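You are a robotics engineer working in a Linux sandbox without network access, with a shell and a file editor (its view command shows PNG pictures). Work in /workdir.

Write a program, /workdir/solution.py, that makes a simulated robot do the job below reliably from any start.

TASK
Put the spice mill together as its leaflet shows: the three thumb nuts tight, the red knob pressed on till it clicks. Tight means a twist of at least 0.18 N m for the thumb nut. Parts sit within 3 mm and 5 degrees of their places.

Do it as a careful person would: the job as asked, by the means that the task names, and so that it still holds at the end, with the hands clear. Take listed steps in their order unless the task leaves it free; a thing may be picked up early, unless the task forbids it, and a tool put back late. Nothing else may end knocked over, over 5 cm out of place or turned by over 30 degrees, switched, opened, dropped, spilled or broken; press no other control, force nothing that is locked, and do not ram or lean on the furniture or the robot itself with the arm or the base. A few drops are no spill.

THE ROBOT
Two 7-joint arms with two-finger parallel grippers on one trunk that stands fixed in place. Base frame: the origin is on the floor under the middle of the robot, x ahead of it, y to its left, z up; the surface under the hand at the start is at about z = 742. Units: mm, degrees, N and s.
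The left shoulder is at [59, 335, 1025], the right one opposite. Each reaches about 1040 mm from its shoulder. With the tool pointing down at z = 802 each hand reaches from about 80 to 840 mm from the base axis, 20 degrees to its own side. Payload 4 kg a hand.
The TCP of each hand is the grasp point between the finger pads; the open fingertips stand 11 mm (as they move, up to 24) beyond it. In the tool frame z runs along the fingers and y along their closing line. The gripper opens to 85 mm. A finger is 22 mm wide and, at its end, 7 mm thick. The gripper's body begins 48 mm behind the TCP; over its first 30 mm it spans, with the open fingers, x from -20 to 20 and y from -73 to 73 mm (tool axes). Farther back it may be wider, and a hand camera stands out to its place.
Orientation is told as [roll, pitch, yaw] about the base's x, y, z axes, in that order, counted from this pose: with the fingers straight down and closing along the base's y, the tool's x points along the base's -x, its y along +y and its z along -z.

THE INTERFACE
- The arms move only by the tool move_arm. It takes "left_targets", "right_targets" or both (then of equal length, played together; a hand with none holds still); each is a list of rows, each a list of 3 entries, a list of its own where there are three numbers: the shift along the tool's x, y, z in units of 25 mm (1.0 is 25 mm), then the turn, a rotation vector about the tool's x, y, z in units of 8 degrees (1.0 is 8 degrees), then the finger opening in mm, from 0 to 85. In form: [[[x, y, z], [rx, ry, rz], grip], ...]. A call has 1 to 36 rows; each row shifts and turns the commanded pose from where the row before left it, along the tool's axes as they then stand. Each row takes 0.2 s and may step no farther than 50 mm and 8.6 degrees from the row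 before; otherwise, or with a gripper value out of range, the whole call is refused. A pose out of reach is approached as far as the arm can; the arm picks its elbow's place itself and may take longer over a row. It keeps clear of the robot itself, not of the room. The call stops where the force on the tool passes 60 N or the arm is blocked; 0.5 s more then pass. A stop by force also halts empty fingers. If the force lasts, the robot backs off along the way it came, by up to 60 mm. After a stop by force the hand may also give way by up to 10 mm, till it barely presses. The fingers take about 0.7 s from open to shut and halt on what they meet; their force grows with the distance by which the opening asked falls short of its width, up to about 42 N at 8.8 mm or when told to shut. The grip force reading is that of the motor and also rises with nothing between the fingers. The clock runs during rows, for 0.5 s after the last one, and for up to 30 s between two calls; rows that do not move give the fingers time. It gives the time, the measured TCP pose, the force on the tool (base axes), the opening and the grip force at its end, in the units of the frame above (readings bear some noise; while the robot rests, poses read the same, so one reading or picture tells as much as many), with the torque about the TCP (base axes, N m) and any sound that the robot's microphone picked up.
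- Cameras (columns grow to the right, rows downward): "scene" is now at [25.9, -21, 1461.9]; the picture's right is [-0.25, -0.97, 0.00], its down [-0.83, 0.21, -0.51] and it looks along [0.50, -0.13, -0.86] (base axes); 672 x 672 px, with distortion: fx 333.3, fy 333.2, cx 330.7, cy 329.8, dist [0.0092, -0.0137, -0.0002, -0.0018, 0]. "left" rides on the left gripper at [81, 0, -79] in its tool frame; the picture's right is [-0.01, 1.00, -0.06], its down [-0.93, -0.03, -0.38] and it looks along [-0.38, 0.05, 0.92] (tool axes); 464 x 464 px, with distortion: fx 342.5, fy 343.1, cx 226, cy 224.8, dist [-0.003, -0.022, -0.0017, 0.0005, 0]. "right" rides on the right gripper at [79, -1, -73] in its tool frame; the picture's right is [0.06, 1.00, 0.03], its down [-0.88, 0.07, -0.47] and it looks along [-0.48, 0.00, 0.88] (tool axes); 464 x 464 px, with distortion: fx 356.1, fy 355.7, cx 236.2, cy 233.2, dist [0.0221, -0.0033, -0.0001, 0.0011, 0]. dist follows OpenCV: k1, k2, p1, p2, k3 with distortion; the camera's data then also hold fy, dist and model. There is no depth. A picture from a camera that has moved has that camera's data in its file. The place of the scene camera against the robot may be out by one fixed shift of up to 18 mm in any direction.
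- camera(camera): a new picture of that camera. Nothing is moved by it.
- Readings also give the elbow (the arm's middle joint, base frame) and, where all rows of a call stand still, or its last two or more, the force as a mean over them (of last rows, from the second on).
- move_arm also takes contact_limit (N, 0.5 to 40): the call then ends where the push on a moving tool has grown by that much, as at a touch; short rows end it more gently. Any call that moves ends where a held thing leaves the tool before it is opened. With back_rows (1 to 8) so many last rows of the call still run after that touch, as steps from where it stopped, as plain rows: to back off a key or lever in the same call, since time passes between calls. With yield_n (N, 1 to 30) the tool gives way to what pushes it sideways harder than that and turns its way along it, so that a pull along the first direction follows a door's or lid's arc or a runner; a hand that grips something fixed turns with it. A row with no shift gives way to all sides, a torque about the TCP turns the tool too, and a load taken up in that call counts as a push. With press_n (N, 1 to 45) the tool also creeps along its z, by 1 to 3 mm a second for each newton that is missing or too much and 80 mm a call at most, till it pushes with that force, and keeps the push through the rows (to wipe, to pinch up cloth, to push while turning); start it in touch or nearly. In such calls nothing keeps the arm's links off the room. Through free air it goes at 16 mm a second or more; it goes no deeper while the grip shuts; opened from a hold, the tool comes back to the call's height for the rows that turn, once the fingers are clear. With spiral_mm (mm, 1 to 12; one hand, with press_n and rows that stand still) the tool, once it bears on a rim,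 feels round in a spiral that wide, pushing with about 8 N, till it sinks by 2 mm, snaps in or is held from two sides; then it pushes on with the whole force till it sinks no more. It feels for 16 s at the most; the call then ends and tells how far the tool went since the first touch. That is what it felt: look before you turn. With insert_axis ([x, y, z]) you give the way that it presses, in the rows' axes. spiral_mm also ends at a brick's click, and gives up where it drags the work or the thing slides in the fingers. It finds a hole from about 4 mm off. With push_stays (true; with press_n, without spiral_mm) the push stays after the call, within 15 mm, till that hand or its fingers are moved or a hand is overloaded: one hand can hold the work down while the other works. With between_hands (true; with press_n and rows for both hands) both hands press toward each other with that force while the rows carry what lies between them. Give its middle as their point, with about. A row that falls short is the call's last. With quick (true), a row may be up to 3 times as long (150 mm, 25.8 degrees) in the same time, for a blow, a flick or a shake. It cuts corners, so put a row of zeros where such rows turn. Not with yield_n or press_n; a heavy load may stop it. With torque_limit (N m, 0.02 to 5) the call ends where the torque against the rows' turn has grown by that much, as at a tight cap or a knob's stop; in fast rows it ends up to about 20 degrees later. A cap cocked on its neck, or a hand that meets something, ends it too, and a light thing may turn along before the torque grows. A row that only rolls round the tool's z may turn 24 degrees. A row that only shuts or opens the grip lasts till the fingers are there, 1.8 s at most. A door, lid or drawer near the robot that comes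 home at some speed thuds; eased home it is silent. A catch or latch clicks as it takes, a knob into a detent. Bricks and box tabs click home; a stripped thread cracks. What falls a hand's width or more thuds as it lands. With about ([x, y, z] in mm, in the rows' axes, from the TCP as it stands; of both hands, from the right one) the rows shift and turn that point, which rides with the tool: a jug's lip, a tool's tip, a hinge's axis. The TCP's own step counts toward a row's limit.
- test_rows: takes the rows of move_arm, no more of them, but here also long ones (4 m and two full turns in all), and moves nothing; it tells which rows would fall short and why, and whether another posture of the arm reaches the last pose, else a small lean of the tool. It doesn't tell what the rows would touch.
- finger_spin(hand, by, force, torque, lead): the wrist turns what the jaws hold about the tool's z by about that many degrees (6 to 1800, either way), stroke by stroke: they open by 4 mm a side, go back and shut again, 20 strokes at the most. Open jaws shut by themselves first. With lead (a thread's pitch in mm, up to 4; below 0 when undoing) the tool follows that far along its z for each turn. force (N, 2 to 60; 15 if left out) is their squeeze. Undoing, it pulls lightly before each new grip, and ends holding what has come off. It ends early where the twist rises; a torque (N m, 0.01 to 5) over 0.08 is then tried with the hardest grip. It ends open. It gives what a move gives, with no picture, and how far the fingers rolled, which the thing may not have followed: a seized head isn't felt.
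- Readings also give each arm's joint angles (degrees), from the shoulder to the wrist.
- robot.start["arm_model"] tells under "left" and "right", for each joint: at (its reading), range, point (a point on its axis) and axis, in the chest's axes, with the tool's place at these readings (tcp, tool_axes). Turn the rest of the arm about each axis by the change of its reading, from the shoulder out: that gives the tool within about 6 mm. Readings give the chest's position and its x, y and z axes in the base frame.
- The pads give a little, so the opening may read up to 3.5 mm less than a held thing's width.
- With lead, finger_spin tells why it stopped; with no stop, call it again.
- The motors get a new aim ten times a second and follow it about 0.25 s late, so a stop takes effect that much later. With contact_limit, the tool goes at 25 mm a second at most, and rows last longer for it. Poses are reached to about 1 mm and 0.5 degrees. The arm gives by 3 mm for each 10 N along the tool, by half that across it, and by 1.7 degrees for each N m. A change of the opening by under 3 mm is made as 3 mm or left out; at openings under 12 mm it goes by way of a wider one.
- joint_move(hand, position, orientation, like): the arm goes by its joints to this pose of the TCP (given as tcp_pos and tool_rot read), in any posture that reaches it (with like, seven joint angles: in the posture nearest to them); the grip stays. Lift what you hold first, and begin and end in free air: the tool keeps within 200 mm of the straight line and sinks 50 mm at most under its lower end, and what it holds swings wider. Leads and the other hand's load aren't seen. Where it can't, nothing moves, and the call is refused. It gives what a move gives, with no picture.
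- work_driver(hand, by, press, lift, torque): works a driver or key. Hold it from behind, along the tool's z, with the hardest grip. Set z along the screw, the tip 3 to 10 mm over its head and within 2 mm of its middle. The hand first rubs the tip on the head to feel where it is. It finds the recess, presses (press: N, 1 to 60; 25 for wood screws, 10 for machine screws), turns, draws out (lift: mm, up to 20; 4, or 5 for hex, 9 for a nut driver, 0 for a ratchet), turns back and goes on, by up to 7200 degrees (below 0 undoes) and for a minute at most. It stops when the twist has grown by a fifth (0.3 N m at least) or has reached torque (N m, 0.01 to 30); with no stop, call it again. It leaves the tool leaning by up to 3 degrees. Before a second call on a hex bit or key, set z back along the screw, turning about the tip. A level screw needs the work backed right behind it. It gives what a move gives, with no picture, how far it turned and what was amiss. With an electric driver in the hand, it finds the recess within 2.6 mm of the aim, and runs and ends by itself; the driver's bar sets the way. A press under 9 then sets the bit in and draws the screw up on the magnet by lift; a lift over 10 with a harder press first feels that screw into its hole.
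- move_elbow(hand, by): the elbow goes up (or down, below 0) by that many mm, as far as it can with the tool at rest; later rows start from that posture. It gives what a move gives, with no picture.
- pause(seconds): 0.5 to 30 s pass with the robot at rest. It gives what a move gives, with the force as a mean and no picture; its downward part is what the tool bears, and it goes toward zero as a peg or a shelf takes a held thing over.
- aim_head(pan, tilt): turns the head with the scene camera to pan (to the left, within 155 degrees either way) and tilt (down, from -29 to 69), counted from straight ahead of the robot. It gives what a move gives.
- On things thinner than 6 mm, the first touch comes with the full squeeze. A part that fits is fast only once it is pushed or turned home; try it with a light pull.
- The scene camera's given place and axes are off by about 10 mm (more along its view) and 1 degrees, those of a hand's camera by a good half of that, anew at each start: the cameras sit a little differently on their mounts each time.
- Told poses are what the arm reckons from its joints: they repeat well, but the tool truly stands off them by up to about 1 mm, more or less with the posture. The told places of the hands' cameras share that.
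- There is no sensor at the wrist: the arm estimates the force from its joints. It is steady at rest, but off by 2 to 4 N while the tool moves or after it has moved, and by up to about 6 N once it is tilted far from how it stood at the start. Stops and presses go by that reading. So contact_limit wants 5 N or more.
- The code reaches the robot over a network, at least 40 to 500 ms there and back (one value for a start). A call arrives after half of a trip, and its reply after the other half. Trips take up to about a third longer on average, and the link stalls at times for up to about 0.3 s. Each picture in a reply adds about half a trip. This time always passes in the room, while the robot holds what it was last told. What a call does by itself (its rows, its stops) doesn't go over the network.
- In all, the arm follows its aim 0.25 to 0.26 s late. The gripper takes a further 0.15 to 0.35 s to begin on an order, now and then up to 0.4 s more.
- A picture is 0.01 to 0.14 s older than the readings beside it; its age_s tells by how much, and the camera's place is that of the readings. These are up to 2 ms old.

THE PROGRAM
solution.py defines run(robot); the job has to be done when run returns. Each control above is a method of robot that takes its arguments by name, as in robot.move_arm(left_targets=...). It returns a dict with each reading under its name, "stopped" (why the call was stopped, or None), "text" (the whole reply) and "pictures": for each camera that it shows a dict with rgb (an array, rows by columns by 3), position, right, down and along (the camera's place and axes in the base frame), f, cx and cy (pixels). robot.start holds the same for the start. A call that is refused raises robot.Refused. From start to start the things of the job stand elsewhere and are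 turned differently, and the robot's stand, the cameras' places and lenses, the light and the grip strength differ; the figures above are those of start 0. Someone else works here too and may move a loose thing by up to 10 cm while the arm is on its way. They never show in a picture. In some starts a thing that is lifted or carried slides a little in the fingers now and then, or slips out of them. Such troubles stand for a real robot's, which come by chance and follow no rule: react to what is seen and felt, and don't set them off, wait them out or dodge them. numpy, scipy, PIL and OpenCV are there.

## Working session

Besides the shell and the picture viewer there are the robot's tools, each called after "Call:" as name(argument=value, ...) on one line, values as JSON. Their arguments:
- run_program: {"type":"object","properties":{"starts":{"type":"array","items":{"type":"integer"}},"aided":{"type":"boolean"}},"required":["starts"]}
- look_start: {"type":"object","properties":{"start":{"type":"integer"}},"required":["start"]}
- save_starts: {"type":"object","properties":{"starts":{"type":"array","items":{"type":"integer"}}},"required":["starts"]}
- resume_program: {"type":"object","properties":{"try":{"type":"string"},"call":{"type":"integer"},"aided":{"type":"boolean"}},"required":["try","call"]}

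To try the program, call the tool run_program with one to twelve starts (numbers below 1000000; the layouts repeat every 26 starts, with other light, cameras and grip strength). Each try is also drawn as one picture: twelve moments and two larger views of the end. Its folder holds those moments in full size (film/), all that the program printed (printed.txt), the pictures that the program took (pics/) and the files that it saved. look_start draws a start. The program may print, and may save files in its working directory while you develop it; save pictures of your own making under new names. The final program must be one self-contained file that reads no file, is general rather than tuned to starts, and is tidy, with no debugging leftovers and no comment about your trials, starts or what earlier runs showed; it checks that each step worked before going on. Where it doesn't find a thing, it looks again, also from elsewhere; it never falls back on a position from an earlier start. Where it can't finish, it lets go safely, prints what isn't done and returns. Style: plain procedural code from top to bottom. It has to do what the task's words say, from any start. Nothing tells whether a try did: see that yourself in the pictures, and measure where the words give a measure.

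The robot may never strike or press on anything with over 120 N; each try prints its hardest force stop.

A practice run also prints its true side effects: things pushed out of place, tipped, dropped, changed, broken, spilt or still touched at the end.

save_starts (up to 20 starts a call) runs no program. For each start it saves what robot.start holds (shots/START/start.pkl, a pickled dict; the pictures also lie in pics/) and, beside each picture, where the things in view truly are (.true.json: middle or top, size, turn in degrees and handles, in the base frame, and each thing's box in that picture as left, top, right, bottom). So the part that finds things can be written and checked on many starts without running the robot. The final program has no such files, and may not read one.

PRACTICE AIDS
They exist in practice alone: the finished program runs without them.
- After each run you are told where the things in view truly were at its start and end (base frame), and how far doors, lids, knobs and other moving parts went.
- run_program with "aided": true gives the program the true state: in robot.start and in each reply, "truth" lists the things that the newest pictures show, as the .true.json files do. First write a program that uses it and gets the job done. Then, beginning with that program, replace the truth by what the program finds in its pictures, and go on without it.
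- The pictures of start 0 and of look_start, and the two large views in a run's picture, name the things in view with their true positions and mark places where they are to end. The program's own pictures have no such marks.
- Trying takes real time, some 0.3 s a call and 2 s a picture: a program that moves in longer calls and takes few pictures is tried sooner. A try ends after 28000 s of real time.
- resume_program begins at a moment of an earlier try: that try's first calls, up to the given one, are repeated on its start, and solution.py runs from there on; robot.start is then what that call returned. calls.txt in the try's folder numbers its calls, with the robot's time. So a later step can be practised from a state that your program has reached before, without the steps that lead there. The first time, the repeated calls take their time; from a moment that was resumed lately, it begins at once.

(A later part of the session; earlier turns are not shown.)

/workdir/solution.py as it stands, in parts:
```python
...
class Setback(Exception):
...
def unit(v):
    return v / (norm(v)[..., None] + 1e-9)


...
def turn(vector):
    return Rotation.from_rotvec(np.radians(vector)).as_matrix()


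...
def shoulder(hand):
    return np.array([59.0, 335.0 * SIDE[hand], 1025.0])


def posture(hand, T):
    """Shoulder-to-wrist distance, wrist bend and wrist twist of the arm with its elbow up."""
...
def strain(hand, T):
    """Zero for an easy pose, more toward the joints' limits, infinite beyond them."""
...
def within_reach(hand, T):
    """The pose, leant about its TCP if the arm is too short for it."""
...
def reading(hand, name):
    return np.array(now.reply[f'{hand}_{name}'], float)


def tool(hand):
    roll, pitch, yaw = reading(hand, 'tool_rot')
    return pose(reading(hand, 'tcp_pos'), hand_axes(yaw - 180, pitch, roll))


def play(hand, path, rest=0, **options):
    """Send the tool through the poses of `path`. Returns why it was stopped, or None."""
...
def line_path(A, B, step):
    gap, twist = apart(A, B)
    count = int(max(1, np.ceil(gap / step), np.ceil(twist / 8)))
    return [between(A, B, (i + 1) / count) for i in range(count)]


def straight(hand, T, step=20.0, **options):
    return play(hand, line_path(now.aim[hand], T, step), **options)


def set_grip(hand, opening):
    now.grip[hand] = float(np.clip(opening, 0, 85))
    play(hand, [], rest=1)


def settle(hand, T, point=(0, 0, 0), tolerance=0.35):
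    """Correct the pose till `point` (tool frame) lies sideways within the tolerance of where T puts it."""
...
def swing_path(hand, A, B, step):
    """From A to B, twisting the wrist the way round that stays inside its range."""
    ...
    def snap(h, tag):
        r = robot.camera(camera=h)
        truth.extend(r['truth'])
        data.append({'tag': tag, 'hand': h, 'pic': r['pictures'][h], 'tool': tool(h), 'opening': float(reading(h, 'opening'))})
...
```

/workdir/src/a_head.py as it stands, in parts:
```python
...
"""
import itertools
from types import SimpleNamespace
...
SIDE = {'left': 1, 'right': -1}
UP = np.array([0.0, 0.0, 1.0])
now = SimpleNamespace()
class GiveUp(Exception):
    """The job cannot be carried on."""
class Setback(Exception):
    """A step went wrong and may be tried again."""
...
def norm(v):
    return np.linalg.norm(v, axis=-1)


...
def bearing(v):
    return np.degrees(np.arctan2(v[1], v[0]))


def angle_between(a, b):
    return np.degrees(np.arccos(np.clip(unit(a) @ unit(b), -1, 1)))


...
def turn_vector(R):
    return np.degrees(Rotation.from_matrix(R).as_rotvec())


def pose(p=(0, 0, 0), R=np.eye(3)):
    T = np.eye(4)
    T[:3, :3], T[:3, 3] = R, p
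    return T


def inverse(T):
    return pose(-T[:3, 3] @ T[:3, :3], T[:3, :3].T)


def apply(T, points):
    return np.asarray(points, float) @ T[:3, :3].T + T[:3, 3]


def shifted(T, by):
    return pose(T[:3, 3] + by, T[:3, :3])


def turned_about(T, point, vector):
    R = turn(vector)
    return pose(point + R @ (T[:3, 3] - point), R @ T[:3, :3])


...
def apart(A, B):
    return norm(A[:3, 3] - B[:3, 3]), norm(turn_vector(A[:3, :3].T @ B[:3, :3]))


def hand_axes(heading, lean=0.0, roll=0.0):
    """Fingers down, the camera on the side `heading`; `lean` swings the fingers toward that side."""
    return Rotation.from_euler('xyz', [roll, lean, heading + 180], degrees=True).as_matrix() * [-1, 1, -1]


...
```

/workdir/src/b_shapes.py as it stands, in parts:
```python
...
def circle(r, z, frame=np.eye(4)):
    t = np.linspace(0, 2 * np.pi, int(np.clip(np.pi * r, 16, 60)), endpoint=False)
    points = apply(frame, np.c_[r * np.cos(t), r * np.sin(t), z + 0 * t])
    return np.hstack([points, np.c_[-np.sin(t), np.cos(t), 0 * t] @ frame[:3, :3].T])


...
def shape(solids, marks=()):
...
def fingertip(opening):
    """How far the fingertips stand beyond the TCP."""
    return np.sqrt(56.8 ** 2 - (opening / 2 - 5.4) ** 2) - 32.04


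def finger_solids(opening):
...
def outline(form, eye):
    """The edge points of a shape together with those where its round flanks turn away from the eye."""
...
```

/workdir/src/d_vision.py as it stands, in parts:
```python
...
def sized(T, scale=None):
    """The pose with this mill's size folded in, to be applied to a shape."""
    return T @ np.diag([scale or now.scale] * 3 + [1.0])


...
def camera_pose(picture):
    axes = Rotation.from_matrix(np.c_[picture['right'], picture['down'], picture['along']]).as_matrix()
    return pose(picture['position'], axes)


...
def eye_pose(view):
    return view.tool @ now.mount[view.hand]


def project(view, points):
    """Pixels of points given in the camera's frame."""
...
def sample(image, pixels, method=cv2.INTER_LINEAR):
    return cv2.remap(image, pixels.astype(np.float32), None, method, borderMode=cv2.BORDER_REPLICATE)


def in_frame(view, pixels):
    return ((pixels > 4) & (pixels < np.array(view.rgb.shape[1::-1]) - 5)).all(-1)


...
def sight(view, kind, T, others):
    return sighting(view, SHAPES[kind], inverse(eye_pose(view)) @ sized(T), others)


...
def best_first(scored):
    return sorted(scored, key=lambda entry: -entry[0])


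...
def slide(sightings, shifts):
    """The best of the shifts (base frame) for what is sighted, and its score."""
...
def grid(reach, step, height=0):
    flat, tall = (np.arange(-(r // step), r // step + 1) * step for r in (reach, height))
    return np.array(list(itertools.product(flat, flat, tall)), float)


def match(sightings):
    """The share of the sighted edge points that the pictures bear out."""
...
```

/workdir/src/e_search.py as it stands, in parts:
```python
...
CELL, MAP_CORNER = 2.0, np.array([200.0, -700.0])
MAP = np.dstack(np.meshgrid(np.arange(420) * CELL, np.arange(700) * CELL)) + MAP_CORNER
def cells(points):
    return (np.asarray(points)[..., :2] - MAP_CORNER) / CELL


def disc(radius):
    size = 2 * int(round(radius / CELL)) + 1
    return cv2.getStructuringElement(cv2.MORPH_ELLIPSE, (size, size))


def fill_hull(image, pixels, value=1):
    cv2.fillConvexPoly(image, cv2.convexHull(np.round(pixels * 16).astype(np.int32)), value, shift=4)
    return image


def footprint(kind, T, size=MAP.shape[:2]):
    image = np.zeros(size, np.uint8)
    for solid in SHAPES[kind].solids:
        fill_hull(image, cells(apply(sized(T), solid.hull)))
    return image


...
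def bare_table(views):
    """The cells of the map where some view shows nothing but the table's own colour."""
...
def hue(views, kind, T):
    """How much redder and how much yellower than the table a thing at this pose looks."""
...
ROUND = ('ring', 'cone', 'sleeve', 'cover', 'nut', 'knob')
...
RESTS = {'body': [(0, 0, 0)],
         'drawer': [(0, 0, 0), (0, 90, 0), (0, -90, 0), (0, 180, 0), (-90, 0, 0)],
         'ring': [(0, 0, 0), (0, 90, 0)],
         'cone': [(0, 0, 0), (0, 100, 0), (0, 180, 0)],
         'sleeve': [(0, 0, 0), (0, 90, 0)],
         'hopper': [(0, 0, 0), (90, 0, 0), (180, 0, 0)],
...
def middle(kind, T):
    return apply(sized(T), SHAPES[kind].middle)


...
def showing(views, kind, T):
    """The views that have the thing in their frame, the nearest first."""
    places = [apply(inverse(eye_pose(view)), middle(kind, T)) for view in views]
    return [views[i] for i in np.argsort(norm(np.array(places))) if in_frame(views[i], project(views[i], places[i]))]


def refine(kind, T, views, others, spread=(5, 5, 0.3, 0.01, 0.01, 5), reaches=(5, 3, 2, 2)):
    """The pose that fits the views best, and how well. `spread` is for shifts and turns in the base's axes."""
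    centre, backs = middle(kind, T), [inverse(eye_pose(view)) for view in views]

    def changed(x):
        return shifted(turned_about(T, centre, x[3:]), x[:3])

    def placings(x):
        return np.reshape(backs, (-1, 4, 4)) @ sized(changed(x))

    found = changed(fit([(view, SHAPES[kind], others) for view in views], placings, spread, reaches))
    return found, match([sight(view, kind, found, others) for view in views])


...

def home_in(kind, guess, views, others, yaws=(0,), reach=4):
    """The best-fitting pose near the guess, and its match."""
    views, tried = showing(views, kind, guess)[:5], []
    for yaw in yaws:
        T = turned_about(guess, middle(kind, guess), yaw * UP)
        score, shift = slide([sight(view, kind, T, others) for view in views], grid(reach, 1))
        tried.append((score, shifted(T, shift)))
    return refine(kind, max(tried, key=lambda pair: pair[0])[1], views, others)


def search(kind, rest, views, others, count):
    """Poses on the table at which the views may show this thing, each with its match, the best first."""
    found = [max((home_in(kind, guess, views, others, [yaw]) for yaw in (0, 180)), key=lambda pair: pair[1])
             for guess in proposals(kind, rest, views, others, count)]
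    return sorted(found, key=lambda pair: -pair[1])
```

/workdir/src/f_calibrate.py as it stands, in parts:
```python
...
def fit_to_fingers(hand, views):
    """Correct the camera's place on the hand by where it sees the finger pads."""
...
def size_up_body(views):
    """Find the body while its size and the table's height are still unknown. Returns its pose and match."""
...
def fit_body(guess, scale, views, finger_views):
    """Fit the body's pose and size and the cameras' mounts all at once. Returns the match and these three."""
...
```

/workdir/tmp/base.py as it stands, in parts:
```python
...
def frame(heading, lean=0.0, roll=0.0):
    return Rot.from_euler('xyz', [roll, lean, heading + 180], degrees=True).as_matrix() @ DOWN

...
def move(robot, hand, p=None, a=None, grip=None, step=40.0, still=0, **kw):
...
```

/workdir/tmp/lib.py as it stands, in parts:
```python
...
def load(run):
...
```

```bash
cd /workdir && python - <<'E'
s=open('src/e_search.py').read()
s=s.replace('''    """The pose that fits the views best, and how well. `spread` is for shifts and turns in the base's axes."""''','''    """The match and the pose that fits the views best. `spread` is for shifts and turns in the base's axes."""''')
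s=s.replace("return found, match([sight(view, kind, found, others) for view in views])","return match([sight(view, kind, found, others) for view in views]), found")
s=s.replace('''    places = [apply(inverse(eye_pose(view)), middle(kind, T)) for view in views]
    return [views[i] for i in np.argsort(norm(np.array(places))) if in_frame(views[i], project(views[i], places[i]))]
''','''    places = [(apply(inverse(eye_pose(view)), middle(kind, T)), view) for view in views]
    framed = [(-norm(place), view) for place, view in places if in_frame(view, project(view, place))]
    return [view for _, view in best_first(framed)]
''')
a=s.index("def home_in(")
s=s[:a]+'''def home_in(kind, guess, views, others, yaws=(0,), reach=4):
    """The match and the pose that fits best near the guess."""
    views, tried = showing(views, kind, guess)[:5], []
    for yaw in yaws:
        T = turned_about(guess, middle(kind, guess), yaw * UP)
        score, shift = slide([sight(view, kind, T, others) for view in views], grid(reach, 0.8))
        tried.append((score, shifted(T, shift)))
    return refine(kind, best_first(tried)[0][1], views, others)


def looks_right(kind, T, views):
    redder, yellower = hue(views, kind, T)
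    if kind in ('ring', 'cone', 'sleeve', 'crank'):
        return -0.4 < redder < 0.3 and yellower < 0.35
    return {'cover': redder < -0.2, 'knob': redder > 0.3, 'nut': -0.2 < redder < 0.42 and yellower > 0}.get(kind, True)


def search(kind, rests, views, others):
    """The match and the pose at which the views show such a thing on the table, or a match of zero."""
    found = [home_in(kind, guess, views, others, [yaw]) for rest in rests
             for guess in proposals(kind, rest, views, others, 4) for yaw in (0, 180)]
    taken = sum((footprint(other.kind, other.pose) for other in others), np.zeros(MAP.shape[:2]))
    for score, T in best_first(found):
        if looks_right(kind, T, views) and (taken * footprint(kind, T)).sum() < 0.3 * footprint(kind, T).sum():
            return score, T
    return 0.0, None
'''
open('src/e_search.py','w').write(s)
E
cat > src/g_room.py <<'E'


# ---------------------------------------------------------------- keeping clear

@functools.cache
def hand_points(opening):
    """Points all over the hand and wrist, in the tool frame."""
    solids = finger_solids(opening) + [
        box(-20, 20, -66 - opening / 12, 66 + opening / 12, -100, -48), box(-34, 34, -40, 40, -100, -78),
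        box(-56, -35, -17, 17, -128, -88), box(38, 102, -19, 19, -122, -80), box(-46, 75, -46, 46, -175, -130),
        box(-48, 48, -48, 48, -360, -175)]
    points = []
    for s in solids:
        gap = 4 if s.high[2] > 0 else 14
        block = np.array(list(itertools.product(*(np.linspace(a, b, int((b - a) / gap) + 2) for a, b in zip(s.low, s.high)))))
        points.append(block[((block == s.low) | (block == s.high)).any(1)])
    return np.vstack(points)


def besides(*left_out):
    return [thing for thing in now.things if thing.pose is not None and all(thing is not one for one in left_out)]


def height_map(things, margin):
    heights = np.zeros(MAP.shape[:2], np.float32)
    hulls = [apply(sized(thing.pose), solid.hull) for thing in things for solid in SHAPES[thing.kind].solids]
    for hull in sorted(hulls, key=lambda points: points[:, 2].max()):
        fill_hull(heights, cells(hull), float(hull[:, 2].max() - now.table))
    return cv2.dilate(heights, disc(margin))


def headroom(heights, points):
    return (points[:, 2] - now.table - sample(heights, cells(points)[None], cv2.INTER_NEAREST)[0]).min()


def chart_room(bare):
    """Whatever is neither bare table nor a part is in the way; it is taken to rise steeply from its outline."""
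    free = (bare | (height_map(besides(), 20) > 0)).astype(np.uint8)
    free = cv2.morphologyEx(cv2.morphologyEx(free, cv2.MORPH_CLOSE, disc(4)), cv2.MORPH_OPEN, disc(12))
    inward = cv2.distanceTransform(1 - free, cv2.DIST_L2, 3) * CELL
    now.clutter = np.minimum((1 - free) * 15 + 2.7 * inward, np.where(MAP[..., 0] > 780, 300, 70)).astype(np.float32)


def travel(hand, goal, load=None, step=30):
    """Go to a pose, rising over whatever is on the way. `load` holds the carried points in the tool frame."""
    points = hand_points(round(float(reading(hand, 'opening'))))
    if load is not None:
        points = np.vstack([points, load])
    heights = np.maximum(height_map(besides(now.carried), 20), now.clutter)
    path = [now.aim[hand]] + swing_path(hand, now.aim[hand], goal, step)
    needed = np.array([max(S[2, 3] + 22 - headroom(heights, apply(S, points)) for S in line_path(A, B, 8))
                       for A, B in zip(path[:1] + path, path[1:] + path[-1:])])
    needed = np.maximum(needed, min(path[0][2, 3], goal[2, 3]) if load is not None else [T[2, 3] for T in path])
    levels = np.minimum(np.maximum.accumulate(needed), np.maximum.accumulate(needed[::-1])[::-1])
    marks = [within_reach(hand, shifted(T, (level - T[2, 3]) * UP)) for T, level in zip(path, levels)]
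    marks = [path[0]] + marks + [path[-1]]
    stop = play(hand, [T for A, B in zip(marks, marks[1:]) for T in line_path(A, B, step + 8)], rest=2)
    if stop or apart(tool(hand), path[-1])[0] > 8 or apart(tool(hand), path[-1])[1] > 4:
        raise Setback(f'the {hand} hand did not get where it should: {stop or "out of reach"}')


def park(hand):
    rest = pose((330, 480 * SIDE[hand], now.table + 300), hand_axes(0))
    if apart(now.aim[hand], rest)[0] > 20:
        travel(hand, rest, step=40)


def make_way_for(hand):
    park(HANDS[hand == 'left'])


# ---------------------------------------------------------------- looking around

SURVEY = {'left': [(450, 380), (710, 380), (710, 210), (710, 40), (450, 40), (450, 210)],
          'right': [(450, -450), (710, -450), (710, -290), (710, -130), (450, -130), (450, -290)]}
PARTS = ('hopper', 'drawer', 'cover', 'ring', 'crank', 'knob', 'nut', 'nut', 'nut', 'cone', 'sleeve')


def look_down(hand, place, height=330):
    """A picture from straight over a place on the table."""
    make_way_for(hand)
    now.grip[hand] = 85.0
    R = hand_axes(0, angle_between(now.mount[hand][:3, 2], UP))
    eye = np.r_[np.clip(place[0], 380, 740), place[1], now.table + height]
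    travel(hand, pose(eye - R @ now.mount[hand][:3, 3], R), step=40)
    return snap(hand)


def survey(offset=(0, 0)):
    return [look_down(hand, np.add(place, offset)) for hand in HANDS for place in SURVEY[hand]]


def circle_body(hand):
    """Pictures of the body from four sides."""
    make_way_for(hand)
    target, views = apply(now.body.pose, (0, 0, 70)), []
    for side, lean in ((-100, 0), (-35, 28), (20, -12), (100, 10)):
        R = hand_axes(bearing(target - shoulder(hand)) + side, lean)
        for _ in range(4):
            T = pose(target - R @ apply(now.mount[hand], (0, -25, 235)), R)
            T[2, 3] = max(T[2, 3], now.table + 210)
            R = within_reach(hand, T)[:3, :3]
        travel(hand, T, step=40)
        views.append(snap(hand))
    return views


def check_camera(hand):
    """Fit the camera's mount to its own fingers, over a plain piece of table. Returns the pictures."""
    for place in SURVEY[hand][::-1]:
        views = [look_down(hand, np.add(place, (80, 0)))]
        play(hand, [], rest=5)
        now.told_mount[hand] = inverse(tool(hand)) @ snap(hand).tool @ now.told_mount[hand]
        for opening in (55, 25):
            set_grip(hand, opening)
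            views.append(snap(hand))
        set_grip(hand, 85)
        if fit_to_fingers(hand, views) > 0.55:
            return views
    raise GiveUp(f'the {hand} camera does not show its fingers clearly')


def find_missing(views, any_way_up):
    """Look in these views for each thing whose place is not known."""
    for thing in now.things:
        if thing.pose is None and thing.seat is None:
            score, T = search(thing.kind, RESTS[thing.kind][:None if any_way_up else 1], views, besides(now.carried))
            if score > FOUND[thing.kind]:
                thing.pose = T


FOUND = {'body': 0.3, 'drawer': 0.33, 'hopper': 0.38, 'crank': 0.38, 'cover': 0.4, 'ring': 0.4, 'knob': 0.4,
         'nut': 0.4, 'cone': 0.42, 'sleeve': 0.48}


def take_stock():
    """Calibrate the cameras, then find the body, its size, the table's height and every part."""
    finger_views = [view for hand in HANDS for view in check_camera(hand)]
    views = []
    for offset in ((0, 0), (-70, 80), (40, -80)):
        views += survey(offset)
        score, body, scale, _ = size_up_body(views)
        if score > FOUND['body']:
            break
    else:
        raise GiveUp("the mill's body is nowhere to be seen")
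    now.body.pose, now.scale, now.table = body, scale, body[2, 3]
    close = [view for hand in HANDS[::-1] for view in circle_body(hand)]
    _, now.body.pose, now.scale, now.mount = fit_body(body, scale, close + showing(views, 'body', body), finger_views)
    now.table = now.body.pose[2, 3]
    bare = bare_table(views)
    find_missing(views, False)
    chart_room(bare)
E
cat > src/h_handling.py <<'E'


# ---------------------------------------------------------------- choosing a grip

# Where an upright part is held: the point between the pads, its width there, the lowest height that a
# fingertip may have on it, and the leans of the hand with which it can be fitted, the best first.
GRIPS = {'drawer': ((0, -24, 20), 57.2, 6, (0, -12, 12)),
         'ring': ((0, 0, 13), 39.8, 3.5, (28, 36)),
         'cone': ((0, 0, 26), 18.0, 16, (28, 36)),
         'sleeve': ((0, 0, 28), 15.8, 14, (28, 16, 36)),
         'hopper': ((0, 0, 47), 58.6, 33, (28, 16, 36)),
         'cover': ((0, 0, 15), 28.0, 10, (10, 0)),
         'crank': ((0, 0, 6), 21.6, 1.5, (0, 10, -10)),
         'nut': ((0, 0, 9), 25.6, 3.5, (0,)),
         'knob': ((0, 0, 23.5), 25.6, 14, (0, 12)),
         'body': ((0, 0, 100), 10.0, 80, (28, 36, 20))}
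WAISTS = {'drawer': (0, 0, 17), 'ring': (0, 0, 9), 'cone': (0, 0, 4), 'sleeve': (0, 0, 22), 'hopper': (0, 0, 32),
          'cover': (0, 0, 6.5), 'crank': (0, 0, 5), 'nut': (0, 0, 9), 'knob': (0, 0, 23.5)}


def tilt_of(T):
    return angle_between(T[:3, 2], UP)


def grips(kind, T, leans):
    """The ways to take a part that lies at pose T: (tool pose in the part's frame, width, cost)."""
    point, width, lowest, _ = GRIPS[kind]
    if tilt_of(T) > 20:
        point, lowest = WAISTS[kind], 1.5
    point = apply(sized(T), point)
    if kind in ROUND + ('hopper', 'body'):
        upright = abs(T[2, 2]) > 0.94
        headings = bearing(T[:3, 0]) + np.arange(0, 360, 15) if upright else bearing(T[:3, 2]) + np.array([0, 180])
    else:
        closing = next(T[:3, i] for i in ((0, 2) if kind == 'drawer' else (1, 2)) if abs(T[2, i]) < 0.5)
        headings = bearing(closing) + np.array([90, 270])
    for heading, (rank, lean) in itertools.product(headings, enumerate(leans)):
        R = hand_axes(heading, lean)
        if tilt_of(T) > 20:
            width = np.ptp(SHAPES[kind].solids[0].hull @ (R[:, 1] @ T[:3, :3]))
        bite = min(9.0, (point[2] - now.table - lowest * now.scale - 11 * abs(R[2, 0])) / -R[2, 2])
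        at = pose(point - (fingertip(width * now.scale) - bite) * R[:, 2], R)
        ears_hidden = 3 * (R[:, 1] @ T[:3, 1]) ** 2 if kind == 'hopper' else 0
        if bite > 0:
            yield inverse(T) @ at, width * now.scale, 0.3 * rank + max(0, 3 - bite) / 2 + ears_hidden


def hand_cost(hand, T, opening, maps):
    """What speaks against this pose of the hand, reached from above; infinite if it cannot be taken."""
    cost = strain(hand, T) + strain(hand, shifted(T, 70 * UP))
    if np.isinf(cost):
        return cost
    points = apply(T, hand_points(round(opening)))
    close, wide = (headroom(heights, points) for heights in maps)
    if close < 0.5:
        return np.inf
    return cost / 2 + np.clip(-wide / 4, 0, 1.5) + np.clip(-headroom(now.clutter, points) / 2, 0, 20)


def best_move(thing, T, goals, leans, gap=0.0):
    """The cheapest way for one hand to carry a part from pose T to one of the goals, or None."""
    maps = [height_map(besides(thing), margin) for margin in (2, 8)]
    takes = [(-cost - (16 - spare) / 8 - hand_cost(hand, T @ grip, min(85, width + spare), maps), hand, grip, width, spare)
             for hand in HANDS for grip, width, cost in grips(thing.kind, T, leans) for spare in (16, 8)]
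    best, lowest = None, np.inf
    for merit, hand, grip, width, spare in best_first(takes):
        for goal in goals if -merit < lowest else []:
            cost = hand_cost(hand, shifted(goal, gap * UP) @ grip, width + 8, maps) - merit
            if cost < lowest:
                lowest = cost
                best = SimpleNamespace(hand=hand, grip=grip, width=width, spare=spare, goal=goal, cost=cost)
    return best


# ---------------------------------------------------------------- taking and putting down

def move_body_to(T):
    now.body.pose = T
    for thing in now.things:
        if thing.seat is not None:
            thing.pose = None if T is None else T @ thing.seat


def ease(hand, T, step=3.0, limit=8.0):
    """Go to a pose slowly and stop at a touch. Tells whether it was reached."""
    stop = play(hand, line_path(now.aim[hand], T, step), contact_limit=limit)
    return not stop and apart(T, tool(hand))[0] < 2.5


def take(thing, move):
    """Look at the part closely, grip it and lift it a little. Notes how it sits in the hand as `move.held`."""
    hand, kind, others = move.hand, thing.kind, besides(thing)
    make_way_for(hand)
    now.grip[hand] = 85.0
    travel(hand, shifted(thing.pose @ move.grip, 70 * UP))
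    views = [snap(hand)]
    score, T = home_in(kind, thing.pose, views, others, reach=5)
    if score < 0.7 * FOUND[kind]:
        thing.pose = None
        raise Setback(f'the {kind} is no longer where it was')
    set_grip(hand, move.width + move.spare)
    straight(hand, shifted(T @ move.grip, 25 * UP), rest=2)
    views.append(snap(hand))
    yaw = 0.01 if kind in ROUND and abs(T[2, 2]) > 0.94 else 3
    score, T = refine(kind, T, views, others, (3, 3, 0.5, 0.01, 0.01, yaw))
    thing.pose = T
    if not ease(hand, T @ move.grip):
        raise Setback(f'the fingers met something beside the {kind}')
    settle(hand, T @ move.grip)
    set_grip(hand, max(0, move.width - 12))
    now.carried, move.held = thing, inverse(tool(hand)) @ T
    check_hold(thing, move)
    straight(hand, shifted(now.aim[hand], 30 * UP), 8, rest=2)
    measure_hold(thing, move)


def check_hold(thing, move):
    if not -5 < reading(move.hand, 'opening') - move.width < 3:
        raise Setback(f'the {thing.kind} is not in the fingers')


def measure_hold(thing, move):
    check_hold(thing, move)
    view = snap(move.hand)
    T = view.tool @ move.held
    yaw = 0.01 if thing.kind in ROUND and abs(T[2, 2]) > 0.94 else 2
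    score, T = refine(thing.kind, T, [view], [], (1, 1, 0.1, 0.1, 0.1, yaw))
    move.held = inverse(view.tool) @ T


def carry(thing, move, T):
    travel(move.hand, T @ inverse(move.held), apply(sized(move.held), SHAPES[thing.kind].edges[:, :3]), 20)
    check_hold(thing, move)


def let_go(thing, move, T):
    set_grip(move.hand, move.width + 8)
    now.carried, thing.pose = None, T
    straight(move.hand, shifted(now.aim[move.hand], 45 * UP), 10)
E
cat > tmp/dev_head.py <<'E'

import time, pickle, os, traceback
np.set_printoptions(precision=2, suppress=True, linewidth=200)
DEV = SimpleNamespace(calls=0, log=[], n=0)
class Spy:
    def __init__(self, robot):
        self._r = robot; self.start = robot.start; self.Refused = robot.Refused
    def __getattr__(self, name):
        def call(**kw):
            r = getattr(self._r, name)(**kw); DEV.calls += 1
            if name != 'camera':
                extra = {k: v for k, v in kw.items() if not k.endswith('_targets')}
                lines = [l for l in r['text'].split('\n') if l.strip() and not l.startswith(('time', 'left_', 'right_', 'chest', 'head', 'left joints', 'right joints'))]
                if r.get('stopped') or lines or name != 'move_arm':
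                    h = kw.get('hand') or ('left' if 'left_targets' in kw else 'right')
                    say('   >', name, extra, ' | '.join(lines)[:420], r.get(h + '_force'))
            return r
        return call
def say(*a):
    print('%4d %4.0f' % (DEV.calls, now.reply.get('time', 0)), *a, flush=True)
def draw(view, seens, N=None, gamma=.7):
    im = (255 * (view.rgb[:, :, ::-1] / 255.).clip(0, 1) ** gamma).astype(np.uint8)
    P = np.vstack([s.pixels for s in seens])
    if N is None or not len(P): M = np.array([[1., 0, 0], [0, 1, 0]]); N = 232
    else:
        lo, hi = P.min(0), P.max(0); c = (lo + hi) / 2; r = (hi - lo).max() * .6 + 8
        M = np.array([[N / r, 0, N - c[0] * N / r], [0, N / r, N - c[1] * N / r]])
    im = cv2.warpAffine(im, M, (2 * N, 2 * N), flags=cv2.INTER_CUBIC)
    for s, col in zip(seens, [(255, 255, 0), (0, 255, 0), (255, 0, 255), (0, 0, 255)] * 9):
        for q in s.pixels @ M[:, :2].T + M[:, 2]: cv2.circle(im, (int(round(q[0])), int(round(q[1]))), 1, col, -1)
    return im
_refine = refine
def refine(kind, T, views, others, *a, **k):
    import sys
    score, F = _refine(kind, T, views, others, *a, **k)
    who = sys._getframe(1).f_code.co_name
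    if who == 'home_in': who = sys._getframe(2).f_code.co_name
    if who not in ('search', '<listcomp>') and views:
        DEV.n += 1
        say('  fit', DEV.n, who, kind, '%.2f' % score, middle(kind, F) - middle(kind, T), turn_vector(F[:3, :3] @ T[:3, :3].T))
        cv2.imwrite('f%03d_%s_%s.jpg' % (DEV.n, who, kind), draw(views[-1], [sight(views[-1], kind, F, others)], None if kind == 'body' else 160))
    return score, F
def checkpoint(name):
    d = {k: v for k, v in vars(now).items() if k not in ('robot', 'reply')}
    pickle.dump((DEV.calls, d), open('cp_%s.pkl' % name, 'wb')); say('checkpoint', name)
def restore(robot, path):
    DEV.calls, d = pickle.load(open(path, 'rb')); vars(now).update(d); now.robot, now.reply = robot, robot.start
E
cat > tmp/exp1.py <<'E'

def begin(robot):
    now.robot, now.reply, now.carried = robot, robot.start, None
    now.aim = {hand: tool(hand) for hand in HANDS}
    now.grip = {hand: 85.0 for hand in HANDS}
    now.told_mount = {hand: inverse(tool(hand)) @ camera_pose(robot.start['pictures'][hand]) for hand in HANDS}
    now.mount = dict(now.told_mount)
    now.wood = {hand: [] for hand in HANDS}
    now.scale, now.table = 1.0, 742.0
    now.clutter = np.zeros(MAP.shape[:2], np.float32)
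    now.things = [SimpleNamespace(kind=kind, pose=None, seat=None) for kind in ('body',) + PARTS]
    now.body = now.things[0]

def run(robot):
    begin(Spy(robot))
    say(os.getcwd(), os.path.exists('/workdir/src/a_head.py'), os.listdir('.')[:20])
    t=time.time()
    take_stock()
    say(now.scale, now.table, time.time()-t, time.process_time())
    for th in now.things:
        say(th.kind, None if th.pose is None else (middle(th.kind, th.pose), round(bearing(th.pose[:3,0]))))
    cv2.imwrite('clutter.png', np.maximum(now.clutter, height_map(besides(), 0)).clip(0,255).astype(np.uint8).T[::-1, ::-1])
    checkpoint('stock')
E
cat src/*.py tmp/dev_head.py tmp/exp1.py > solution.py; sed -i 's/^import itertools/import functools\nimport itertools/' src/a_head.py; cat src/*.py tmp/dev_head.py tmp/exp1.py > solution.py; python -c "import solution"
```

```text
(no output)
```

Call:
run_program(starts=[2,4], aided=true)

```text
start 2: the program ran to its end; ended at 132 s after 63 calls; force stops 0; side effects: none; picture: runs/012_start2/film.png
truly, at the start (base frame, mm): spice mill body middle [484.0, 118.0, 813.0], turned -4.0 degrees; mill drawer middle [616.0, 307.0, 749.0], turned 81.0 degrees; grinding ring middle [753.0, -245.0, 740.0], turned 74.0 degrees; grinding cone middle [653.0, 95.0, 747.0], turned -151.0 degrees; brass hopper middle [567.0, -223.0, 760.0], turned -172.0 degrees; spindle sleeve middle [825.0, 60.0, 752.0], turned 70.0 degrees; hopper cover middle [706.0, -36.0, 741.0], turned -29.0 degrees; crank middle [732.0, 198.0, 742.0], turned -44.0 degrees; thumb nut middle [607.0, -59.0, 738.0], turned 50.0 degrees; thumb nut middle [640.0, -93.0, 738.0], turned 49.0 degrees; thumb nut middle [516.0, -84.0, 738.0], turned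 -39.0 degrees; crank knob middle [714.0, 322.0, 743.0], turned -143.0 degrees
truly, at the end (base frame, mm): spice mill body middle [484.0, 118.0, 813.0], turned -4.0 degrees; grinding ring middle [753.0, -245.0, 740.0], turned 74.0 degrees; grinding cone middle [653.0, 95.0, 747.0], turned -151.0 degrees; brass hopper middle [567.0, -223.0, 760.0], turned -172.0 degrees; hopper cover middle [706.0, -36.0, 741.0], turned -29.0 degrees; crank middle [732.0, 198.0, 742.0], turned -44.0 degrees; thumb nut middle [607.0, -59.0, 738.0], turned 50.0 degrees; thumb nut middle [640.0, -93.0, 738.0], turned 49.0 degrees; thumb nut middle [516.0, -84.0, 738.0], turned -39.0 degrees; charcoal basket middle [464.0, -713.0, 756.0], turned -82.0 degrees
   0    0 /workdir/runs/012_start2 True ['.link', 'solution.py', 'printed.txt', 'pics']
  63  132 1.0642460110093037 730.2092079407275 100.71169090270996 17.128169873
  63  132 body (array([484.68, 118.  , 811.89]), -4)
  63  132 hopper (array([ 566.6 , -223.06,  758.86]), 8)
  63  132 drawer (array([616.23, 306.49, 747.65]), 81)
  63  132 cover (array([706.02, -35.77, 740.34]), 0)
  63  132 ring (array([ 753.77, -244.72,  739.43]), -180)
  63  132 crank (array([732.45, 197.68, 741.78]), -44)
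  63  132 knob (array([714.4 , 321.66, 742.83]), 37)
  63  132 nut (array([639.85, -93.22, 737.55]), 0)
  63  132 nut (array([606.63, -58.93, 737.3 ]), 0)
  63  132 nut (array([516.24, -84.29, 737.49]), -180)
  63  132 cone (array([653.7 ,  94.55, 745.88]), 0)
  63  132 sleeve (array([825.6 ,  59.47, 751.17]), -180)
  63  132 checkpoint stock

start 4: the program ran to its end; ended at 117 s after 63 calls; force stops 0; side effects: none; picture: runs/012_start4/film.png
truly, at the start (base frame, mm): spice mill body middle [477.0, -76.0, 820.0], turned -176.0 degrees; mill drawer middle [439.0, 53.0, 763.0], turned 101.0 degrees; grinding ring middle [535.0, -357.0, 755.0], turned 141.0 degrees; grinding cone middle [717.0, 125.0, 761.0], turned 7.0 degrees; brass hopper middle [622.0, -362.0, 773.0], turned 60.0 degrees; spindle sleeve middle [656.0, -219.0, 766.0], turned 116.0 degrees; hopper cover middle [572.0, 164.0, 756.0], turned 155.0 degrees; crank middle [448.0, -292.0, 757.0], turned -155.0 degrees; thumb nut middle [729.0, -128.0, 754.0], turned -94.0 degrees; thumb nut middle [505.0, -194.0, 754.0], turned -49.0 degrees; thumb nut middle [599.0, -149.0, 754.0], turned -128.0 degrees; crank knob middle [475.0, 151.0, 758.0], turned -69.0 degrees; red napkin middle [648.0, 316.0, 772.0], its own corners [[695.0, 409.0, 748.0], [625.0, 346.0, 747.0], [635.0, 203.0, 747.0], [702.0, 357.0, 747.0]], 17% lying open
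truly, at the end (base frame, mm): spice mill body middle [477.0, -76.0, 820.0], turned -176.0 degrees; mill drawer middle [439.0, 53.0, 763.0], turned 101.0 degrees; grinding ring middle [535.0, -357.0, 755.0], turned 141.0 degrees; brass hopper middle [622.0, -362.0, 773.0], turned 60.0 degrees; spindle sleeve middle [656.0, -219.0, 766.0], turned 116.0 degrees; crank middle [448.0, -292.0, 757.0], turned -155.0 degrees; thumb nut middle [729.0, -128.0, 754.0], turned -94.0 degrees; thumb nut middle [505.0, -194.0, 754.0], turned -49.0 degrees; thumb nut middle [599.0, -149.0, 754.0], turned -128.0 degrees; charcoal basket middle [388.0, -818.0, 772.0], turned -62.0 degrees; spice mill leaflet middle [880.0, -119.0, 885.0], turned -90.0 degrees
   0    0 /workdir/runs/012_start4 True ['.link', 'solution.py', 'printed.txt', 'pics']
  63  116 0.9457223527737153 746.8145989690798 91.06585717201233 17.863259244
  63  116 body (array([476.55, -76.66, 819.4 ]), -176)
  63  116 hopper (array([ 621.02, -362.22,  772.69]), 60)
  63  116 drawer (array([438.6 ,  52.88, 762.71]), 101)
  63  116 cover (array([571.4 , 163.45, 755.78]), -180)
  63  116 ring (array([ 534.11, -356.51,  755.6 ]), 0)
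  63  116 crank (array([ 448.06, -292.03,  757.66]), -155)
  63  116 knob (array([475.  , 150.33, 758.15]), 111)
  63  116 nut (array([ 728.79, -128.02,  753.36]), 0)
  63  116 nut (array([ 504.2 , -194.  ,  753.66]), 0)
  63  116 nut (array([ 597.96, -148.87,  753.38]), -180)
  63  116 cone (array([717.29, 124.7 , 761.04]), -180)
  63  116 sleeve (array([ 655.34, -219.43,  765.68]), -180)
  63  116 checkpoint stock
```

```bash
cd /workdir && python - <<'E'
s=open('tmp/dev_head.py').read()
s=s.replace("*a, flush=True)","*a, flush=True, file=LOG)").replace("class Spy:","LOG = open('log.txt', 'a')\nclass Spy:")
open('tmp/dev_head.py','w').write(s)
E
cat > src/i_steps.py <<'E'


# ---------------------------------------------------------------- the leaflet's steps

def seat(x, y, z, yaw=0):
    return pose(np.multiply((x, y, z), now.scale), turn(yaw * UP))


def measure_body(views, thing, move):
    """Find the body anew in pictures taken with the part in the hand."""
    hiding = besides(now.body, thing) + [SimpleNamespace(kind=thing.kind, pose=view.tool @ move.held) for view in views]
    score, T = refine('body', now.body.pose, views, hiding, (3, 3, 1, 0.01, 0.01, 2), (8, 5, 3, 2, 2))
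    if score < 0.7 * FOUND['body']:
        move_body_to(None)
        raise Setback('the body is no longer where it was')
    move_body_to(T)


def bring_over(thing, move, place, pin_top):
    """Hold the part just over the pin that it goes on. Returns the tool's pose with the part home, and its height over it."""
    rise = pin_top * now.scale - place[2, 3]
    back = -unit((now.body.pose @ place @ inverse(move.held))[:3, 0] * [1, 1, 0])
    carry(thing, move, shifted(now.body.pose @ place, (rise + 25) * UP + 25 * back))
    views = [snap(move.hand)]
    straight(move.hand, shifted(now.body.pose @ place @ inverse(move.held), (rise + 8) * UP), 8, rest=3)
    measure_hold(thing, move)
    measure_body(views + [snap(move.hand)], thing, move)
    home = now.body.pose @ place @ inverse(move.held)
    settle(move.hand, shifted(home, (rise + 3) * UP), move.held[:3, 3], 0.25)
    return home
E
cat > tmp/exp2.py <<'E'

def part(kind, i=0):
    return [t for t in now.things if t.kind == kind and t.seat is None][i]

def st(tag, hand, home):
    T = tool(hand)
    say(tag, T[:3, 3] - home[:3, 3], turn_vector(T[:3, :3] @ home[:3, :3].T), 'F', reading(hand, 'force'), 'open', reading(hand, 'opening'))

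def after(thing, move):
    v = [snap(move.hand)]
    straight(move.hand, shifted(now.aim[move.hand], 50 * UP), 15, rest=2)
    set_grip(move.hand, 85)
    v.append(snap(move.hand))
    sc, T = refine(thing.kind, thing.pose, v, besides(thing), (1, 1, 3, .5, .5, 1))
    say('seat', thing.kind, (inverse(now.body.pose) @ T)[:3, 3] / now.scale)

def stack(kind, x, z, top, gap, yaws=range(0, 360, 15)):
    th = part(kind)
    places = [seat(x, 0, z, yaw) for yaw in yaws]
    mv = best_move(th, th.pose, [now.body.pose @ p for p in places], GRIPS[kind][3], gap)
    place = inverse(now.body.pose) @ mv.goal
    say(kind, mv.hand, mv.cost, mv.spare, posture(mv.hand, th.pose @ mv.grip), posture(mv.hand, mv.goal @ mv.grip))
    take(th, mv)
    home = bring_over(th, mv, place, top)
    st('over', mv.hand, home)
    ok = ease(mv.hand, shifted(home, gap * UP), 2.5, 7)
    st('down %s' % ok, mv.hand, home)
    for k in range(3):
        if ok: break
        snap(mv.hand)
        play(mv.hand, [], rest=3, press_n=8, spiral_mm=3, insert_axis=(-now.aim[mv.hand][2, :3]).tolist())
        st('spiral', mv.hand, home)
        ok = ease(mv.hand, shifted(home, gap * UP), 2.5, 7)
        st('down %s' % ok, mv.hand, home)
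    snap(mv.hand)
    th.seat = place
    let_go(th, mv, now.body.pose @ place)
    after(th, mv)
    checkpoint(kind)

def drawer():
    th = part('drawer')
    place = seat(0, -6.8, LEDGE)
    half = seat(0, -45, LEDGE + 1.5)
    mv = best_move(th, th.pose, [now.body.pose @ half], GRIPS['drawer'][3])
    say('drawer', mv.hand, mv.cost, mv.spare, posture(mv.hand, th.pose @ mv.grip), posture(mv.hand, mv.goal @ mv.grip))
    h = mv.hand
    take(th, mv)
    carry(th, mv, now.body.pose @ seat(0, -30, 185))
    v = [snap(h)]
    carry(th, mv, now.body.pose @ seat(0, -105, 75))
    v.append(snap(h))
    measure_hold(th, mv)
    measure_body(v, th, mv)
    straight(h, now.body.pose @ seat(0, -100, 20) @ inverse(mv.held), 10)
    settle(h, now.body.pose @ seat(0, -96, LEDGE + 1.7) @ inverse(mv.held))
    snap(h)
    home = now.body.pose @ half @ inverse(mv.held)
    st('before', h, home)
    ok = ease(h, home)
    st('in %s' % ok, h, home)
    snap(h)
    let_go(th, mv, now.body.pose @ half)
    R = hand_axes(bearing(-now.body.pose[:3, 1]), -20)
    def tip(y, z): return pose(apply(sized(now.body.pose), (0, y, z)) - R @ [-11, 0, fingertip(0) - 3], R)
    straight(h, tip(-115, 70)); set_grip(h, 0)
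    straight(h, tip(-112, 25), 8, rest=2)
    snap(h)
    ok = ease(h, tip(-55, 25), 2, 6)
    st('pushed %s' % ok, h, tip(-63.1, 25))
    snap(h)
    straight(h, tip(-75, 25)); straight(h, tip(-75, 120)); set_grip(h, 85)
    th.seat, th.pose = place, now.body.pose @ place
    after(th, mv)
    checkpoint('drawer')

def run(robot):
    restore(Spy(robot), '/workdir/runs/012_start2/cp_stock.pkl')
    try:
        drawer()
        stack('ring', 0, 62, SPINDLE_TOP, 4)
        stack('cone', 0, 62, SPINDLE_TOP, 4)
        stack('sleeve', 0, 91.8, SPINDLE_TOP, 2)
        stack('hopper', 0, DECK, SPINDLE_TOP, 1, (0, 180))
    except Exception:
        say(traceback.format_exc())
E
cat src/*.py tmp/dev_head.py tmp/exp2.py > solution.py
```

```text
(no output)
```

Call:
resume_program(try="012_start2", call=63, aided=true)

```text
start 2: the program ran to its end; ended at 137 s after 2 calls; force stops 0; side effects: none; picture: runs/013_start2/film.png
truly, at the start (base frame, mm): spice mill body middle [484.0, 118.0, 813.0], turned -4.0 degrees; mill drawer middle [616.0, 307.0, 749.0], turned 81.0 degrees; grinding ring middle [753.0, -245.0, 740.0], turned 74.0 degrees; grinding cone middle [653.0, 95.0, 747.0], turned -151.0 degrees; brass hopper middle [567.0, -223.0, 760.0], turned -172.0 degrees; spindle sleeve middle [825.0, 60.0, 752.0], turned 70.0 degrees; hopper cover middle [706.0, -36.0, 741.0], turned -29.0 degrees; crank middle [732.0, 198.0, 742.0], turned -44.0 degrees; thumb nut middle [607.0, -59.0, 738.0], turned 50.0 degrees; thumb nut middle [640.0, -93.0, 738.0], turned 49.0 degrees; thumb nut middle [516.0, -84.0, 738.0], turned -39.0 degrees; crank knob middle [714.0, 322.0, 743.0], turned -143.0 degrees
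truly, at the end (base frame, mm): spice mill body middle [484.0, 118.0, 813.0], turned -4.0 degrees; mill drawer middle [547.0, 260.0, 749.0], turned 81.0 degrees; grinding ring middle [753.0, -245.0, 740.0], turned 74.0 degrees; grinding cone middle [653.0, 95.0, 747.0], turned -151.0 degrees; brass hopper middle [567.0, -223.0, 760.0], turned -172.0 degrees; spindle sleeve middle [825.0, 60.0, 752.0], turned 70.0 degrees; hopper cover middle [706.0, -36.0, 741.0], turned -29.0 degrees; crank middle [732.0, 198.0, 742.0], turned -44.0 degrees; thumb nut middle [607.0, -59.0, 738.0], turned 50.0 degrees; thumb nut middle [640.0, -93.0, 738.0], turned 49.0 degrees; thumb nut middle [516.0, -84.0, 738.0], turned -39.0 degrees; crank knob middle [714.0, 322.0, 743.0], turned -143.0 degrees; red napkin middle [710.0, 494.0, 755.0], its own corners [[755.0, 587.0, 732.0], [687.0, 523.0, 731.0], [700.0, 380.0, 731.0], [763.0, 535.0, 731.0]], 17% lying open; charcoal basket middle [464.0, -713.0, 756.0], turned -82.0 degrees; spice mill leaflet middle [955.0, 23.0, 857.0], turned -87.0 degrees
```

```bash
cd /workdir && d=$(ls -d runs/* | tail -1); echo $d; cat $d/log.txt | sed 's/np.float64//g' | cut -c1-330
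```

```text
runs/013_start2
  63  132 drawer left 1.9057651762544527 16 ((642.3588229278199), (71.30507592334138), (-4.854006876871026)) ((543.8471895265001), (52.3502126984582), (-46.0358282176961))
  65  136   fit 1 take drawer 0.05 [0.12 0.17 0.07] [ 0.    0.   -0.21]
  65  136 Traceback (most recent call last):
  File "solution.py", line 1196, in run
    drawer()
    ~~~~~~^^
  File "solution.py", line 1164, in drawer
    take(th, mv)
    ~~~~^^^^^^^^
  File "solution.py", line 999, in take
    raise Setback(f'the {kind} is no longer where it was')
<run_path>.Setback: the drawer is no longer where it was
```

```bash
cd /workdir && cat >> src/g_room.py <<'E'


def lose(thing, last_seen=None):
    thing.last_seen = middle(thing.kind, thing.pose) if last_seen is None else last_seen
    thing.pose = None
    if thing is now.body:
        move_body_to(None)
    else:
        thing.seat = None


def nearer_hand(place):
    return min(HANDS, key=lambda hand: norm((place - shoulder(hand))[:2]))


def find_again(thing):
    """Search where the thing was last seen, then all over the table."""
    if thing.last_seen is not None:
        hand = nearer_hand(thing.last_seen)
        views = [look_down(hand, thing.last_seen[:2] + offset, 310) for offset in ((-110, 0), (0, -70), (0, 70))]
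        find_missing(views)
    for offset in ((0, 0), (-70, 80), (40, -80)):
        if thing.pose is None:
            find_missing(survey(offset))
    if thing.pose is None:
        raise GiveUp(f'the {thing.kind} is nowhere to be seen')
E
python - <<'E'
s=open('/workdir/src/g_room.py').read()
a=s.index("def find_missing("); b=s.index("FOUND =")
s=s[:a]+'''def forget_moved(views):
    """Give up the place of each loose thing that these views ought to show but do not."""
    for thing in besides(now.carried):
        if thing.seat is None:
            seen = [sight(view, thing.kind, thing.pose, besides(thing)) for view in showing(views, thing.kind, thing.pose)]
            seen = [one for one in seen if len(one.points) > 0.7 * one.whole]
            if seen and slide(seen, grid(2, 0.5))[0] < 0.6 * FOUND[thing.kind]:
                lose(thing)


def find_missing(views):
    """Look in these views for each thing whose place is not known: first as it usually lies, then any way up."""
    forget_moved(views)
    for ways, thing in itertools.product((1, None), now.things):
        if thing.pose is None and thing.seat is None:
            score, T = search(thing.kind, RESTS[thing.kind][:ways], views, besides())
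            if score > FOUND[thing.kind]:
                thing.pose = T
                move_body_to(now.body.pose)


'''+s[b:]
s=s.replace("find_missing(views, False)","find_missing(views)")
open('/workdir/src/g_room.py','w').write(s)
s=open('/workdir/src/h_handling.py').read()
s=s.replace("        thing.pose = None\n        raise","        lose(thing)\n        raise")
open('/workdir/src/h_handling.py','w').write(s)
s=open('/workdir/src/i_steps.py').read()
s=s.replace("move_body_to(None)","lose(now.body)")
open('/workdir/src/i_steps.py','w').write(s)
s=open('/workdir/tmp/exp2.py').read()
s=s.replace("        drawer()\n","        try: drawer()\n        except Setback as e:\n            say(e); find_again(part('drawer')); drawer()\n")
open('/workdir/tmp/exp2.py','w').write(s)
s=open('/workdir/tmp/dev_head.py').read()
s=s.replace("linewidth=200)","linewidth=200, legacy='1.25')")
s=s.replace("def say(*a):\n","def say(*a):\n    a = [round(float(x), 2) if isinstance(x, (float, np.floating)) else np.round(x) if isinstance(x, tuple) and all(isinstance(y, float) for y in x) else x for x in a]\n")
open('/workdir/tmp/dev_head.py','w').write(s)
E
cat src/*.py tmp/dev_head.py tmp/exp2.py > solution.py
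```

```text
(no output)
```

Call:
resume_program(try="012_start2", call=63, aided=true)

```text
start 2: the program ran to its end; ended at 409 s after 156 calls; force stops 0; side effects: none; picture: runs/014_start2/film.png
truly, at the start (base frame, mm): spice mill body middle [484.0, 118.0, 813.0], turned -4.0 degrees; mill drawer middle [616.0, 307.0, 749.0], turned 81.0 degrees; grinding ring middle [753.0, -245.0, 740.0], turned 74.0 degrees; grinding cone middle [653.0, 95.0, 747.0], turned -151.0 degrees; brass hopper middle [567.0, -223.0, 760.0], turned -172.0 degrees; spindle sleeve middle [825.0, 60.0, 752.0], turned 70.0 degrees; hopper cover middle [706.0, -36.0, 741.0], turned -29.0 degrees; crank middle [732.0, 198.0, 742.0], turned -44.0 degrees; thumb nut middle [607.0, -59.0, 738.0], turned 50.0 degrees; thumb nut middle [640.0, -93.0, 738.0], turned 49.0 degrees; thumb nut middle [516.0, -84.0, 738.0], turned -39.0 degrees; crank knob middle [714.0, 322.0, 743.0], turned -143.0 degrees
truly, at the end (base frame, mm): spice mill body middle [484.0, 118.0, 813.0], turned -4.0 degrees; mill drawer middle [484.0, 115.0, 757.0], turned -4.0 degrees; grinding ring middle [485.0, 129.0, 806.0], turned 101.0 degrees; grinding cone middle [485.0, 129.0, 813.0], turned -155.0 degrees; brass hopper middle [486.0, 129.0, 826.0], turned 176.0 degrees; spindle sleeve middle [486.0, 129.0, 850.0], turned 5.0 degrees; hopper cover middle [706.0, -36.0, 741.0], turned -29.0 degrees; crank middle [732.0, 198.0, 742.0], turned -44.0 degrees; thumb nut middle [607.0, -59.0, 738.0], turned 50.0 degrees; thumb nut middle [640.0, -93.0, 738.0], turned 49.0 degrees; thumb nut middle [516.0, -84.0, 738.0], turned -39.0 degrees; crank knob middle [714.0,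 322.0, 743.0], turned -143.0 degrees; charcoal basket middle [464.0, -713.0, 756.0], turned -82.0 degrees
```

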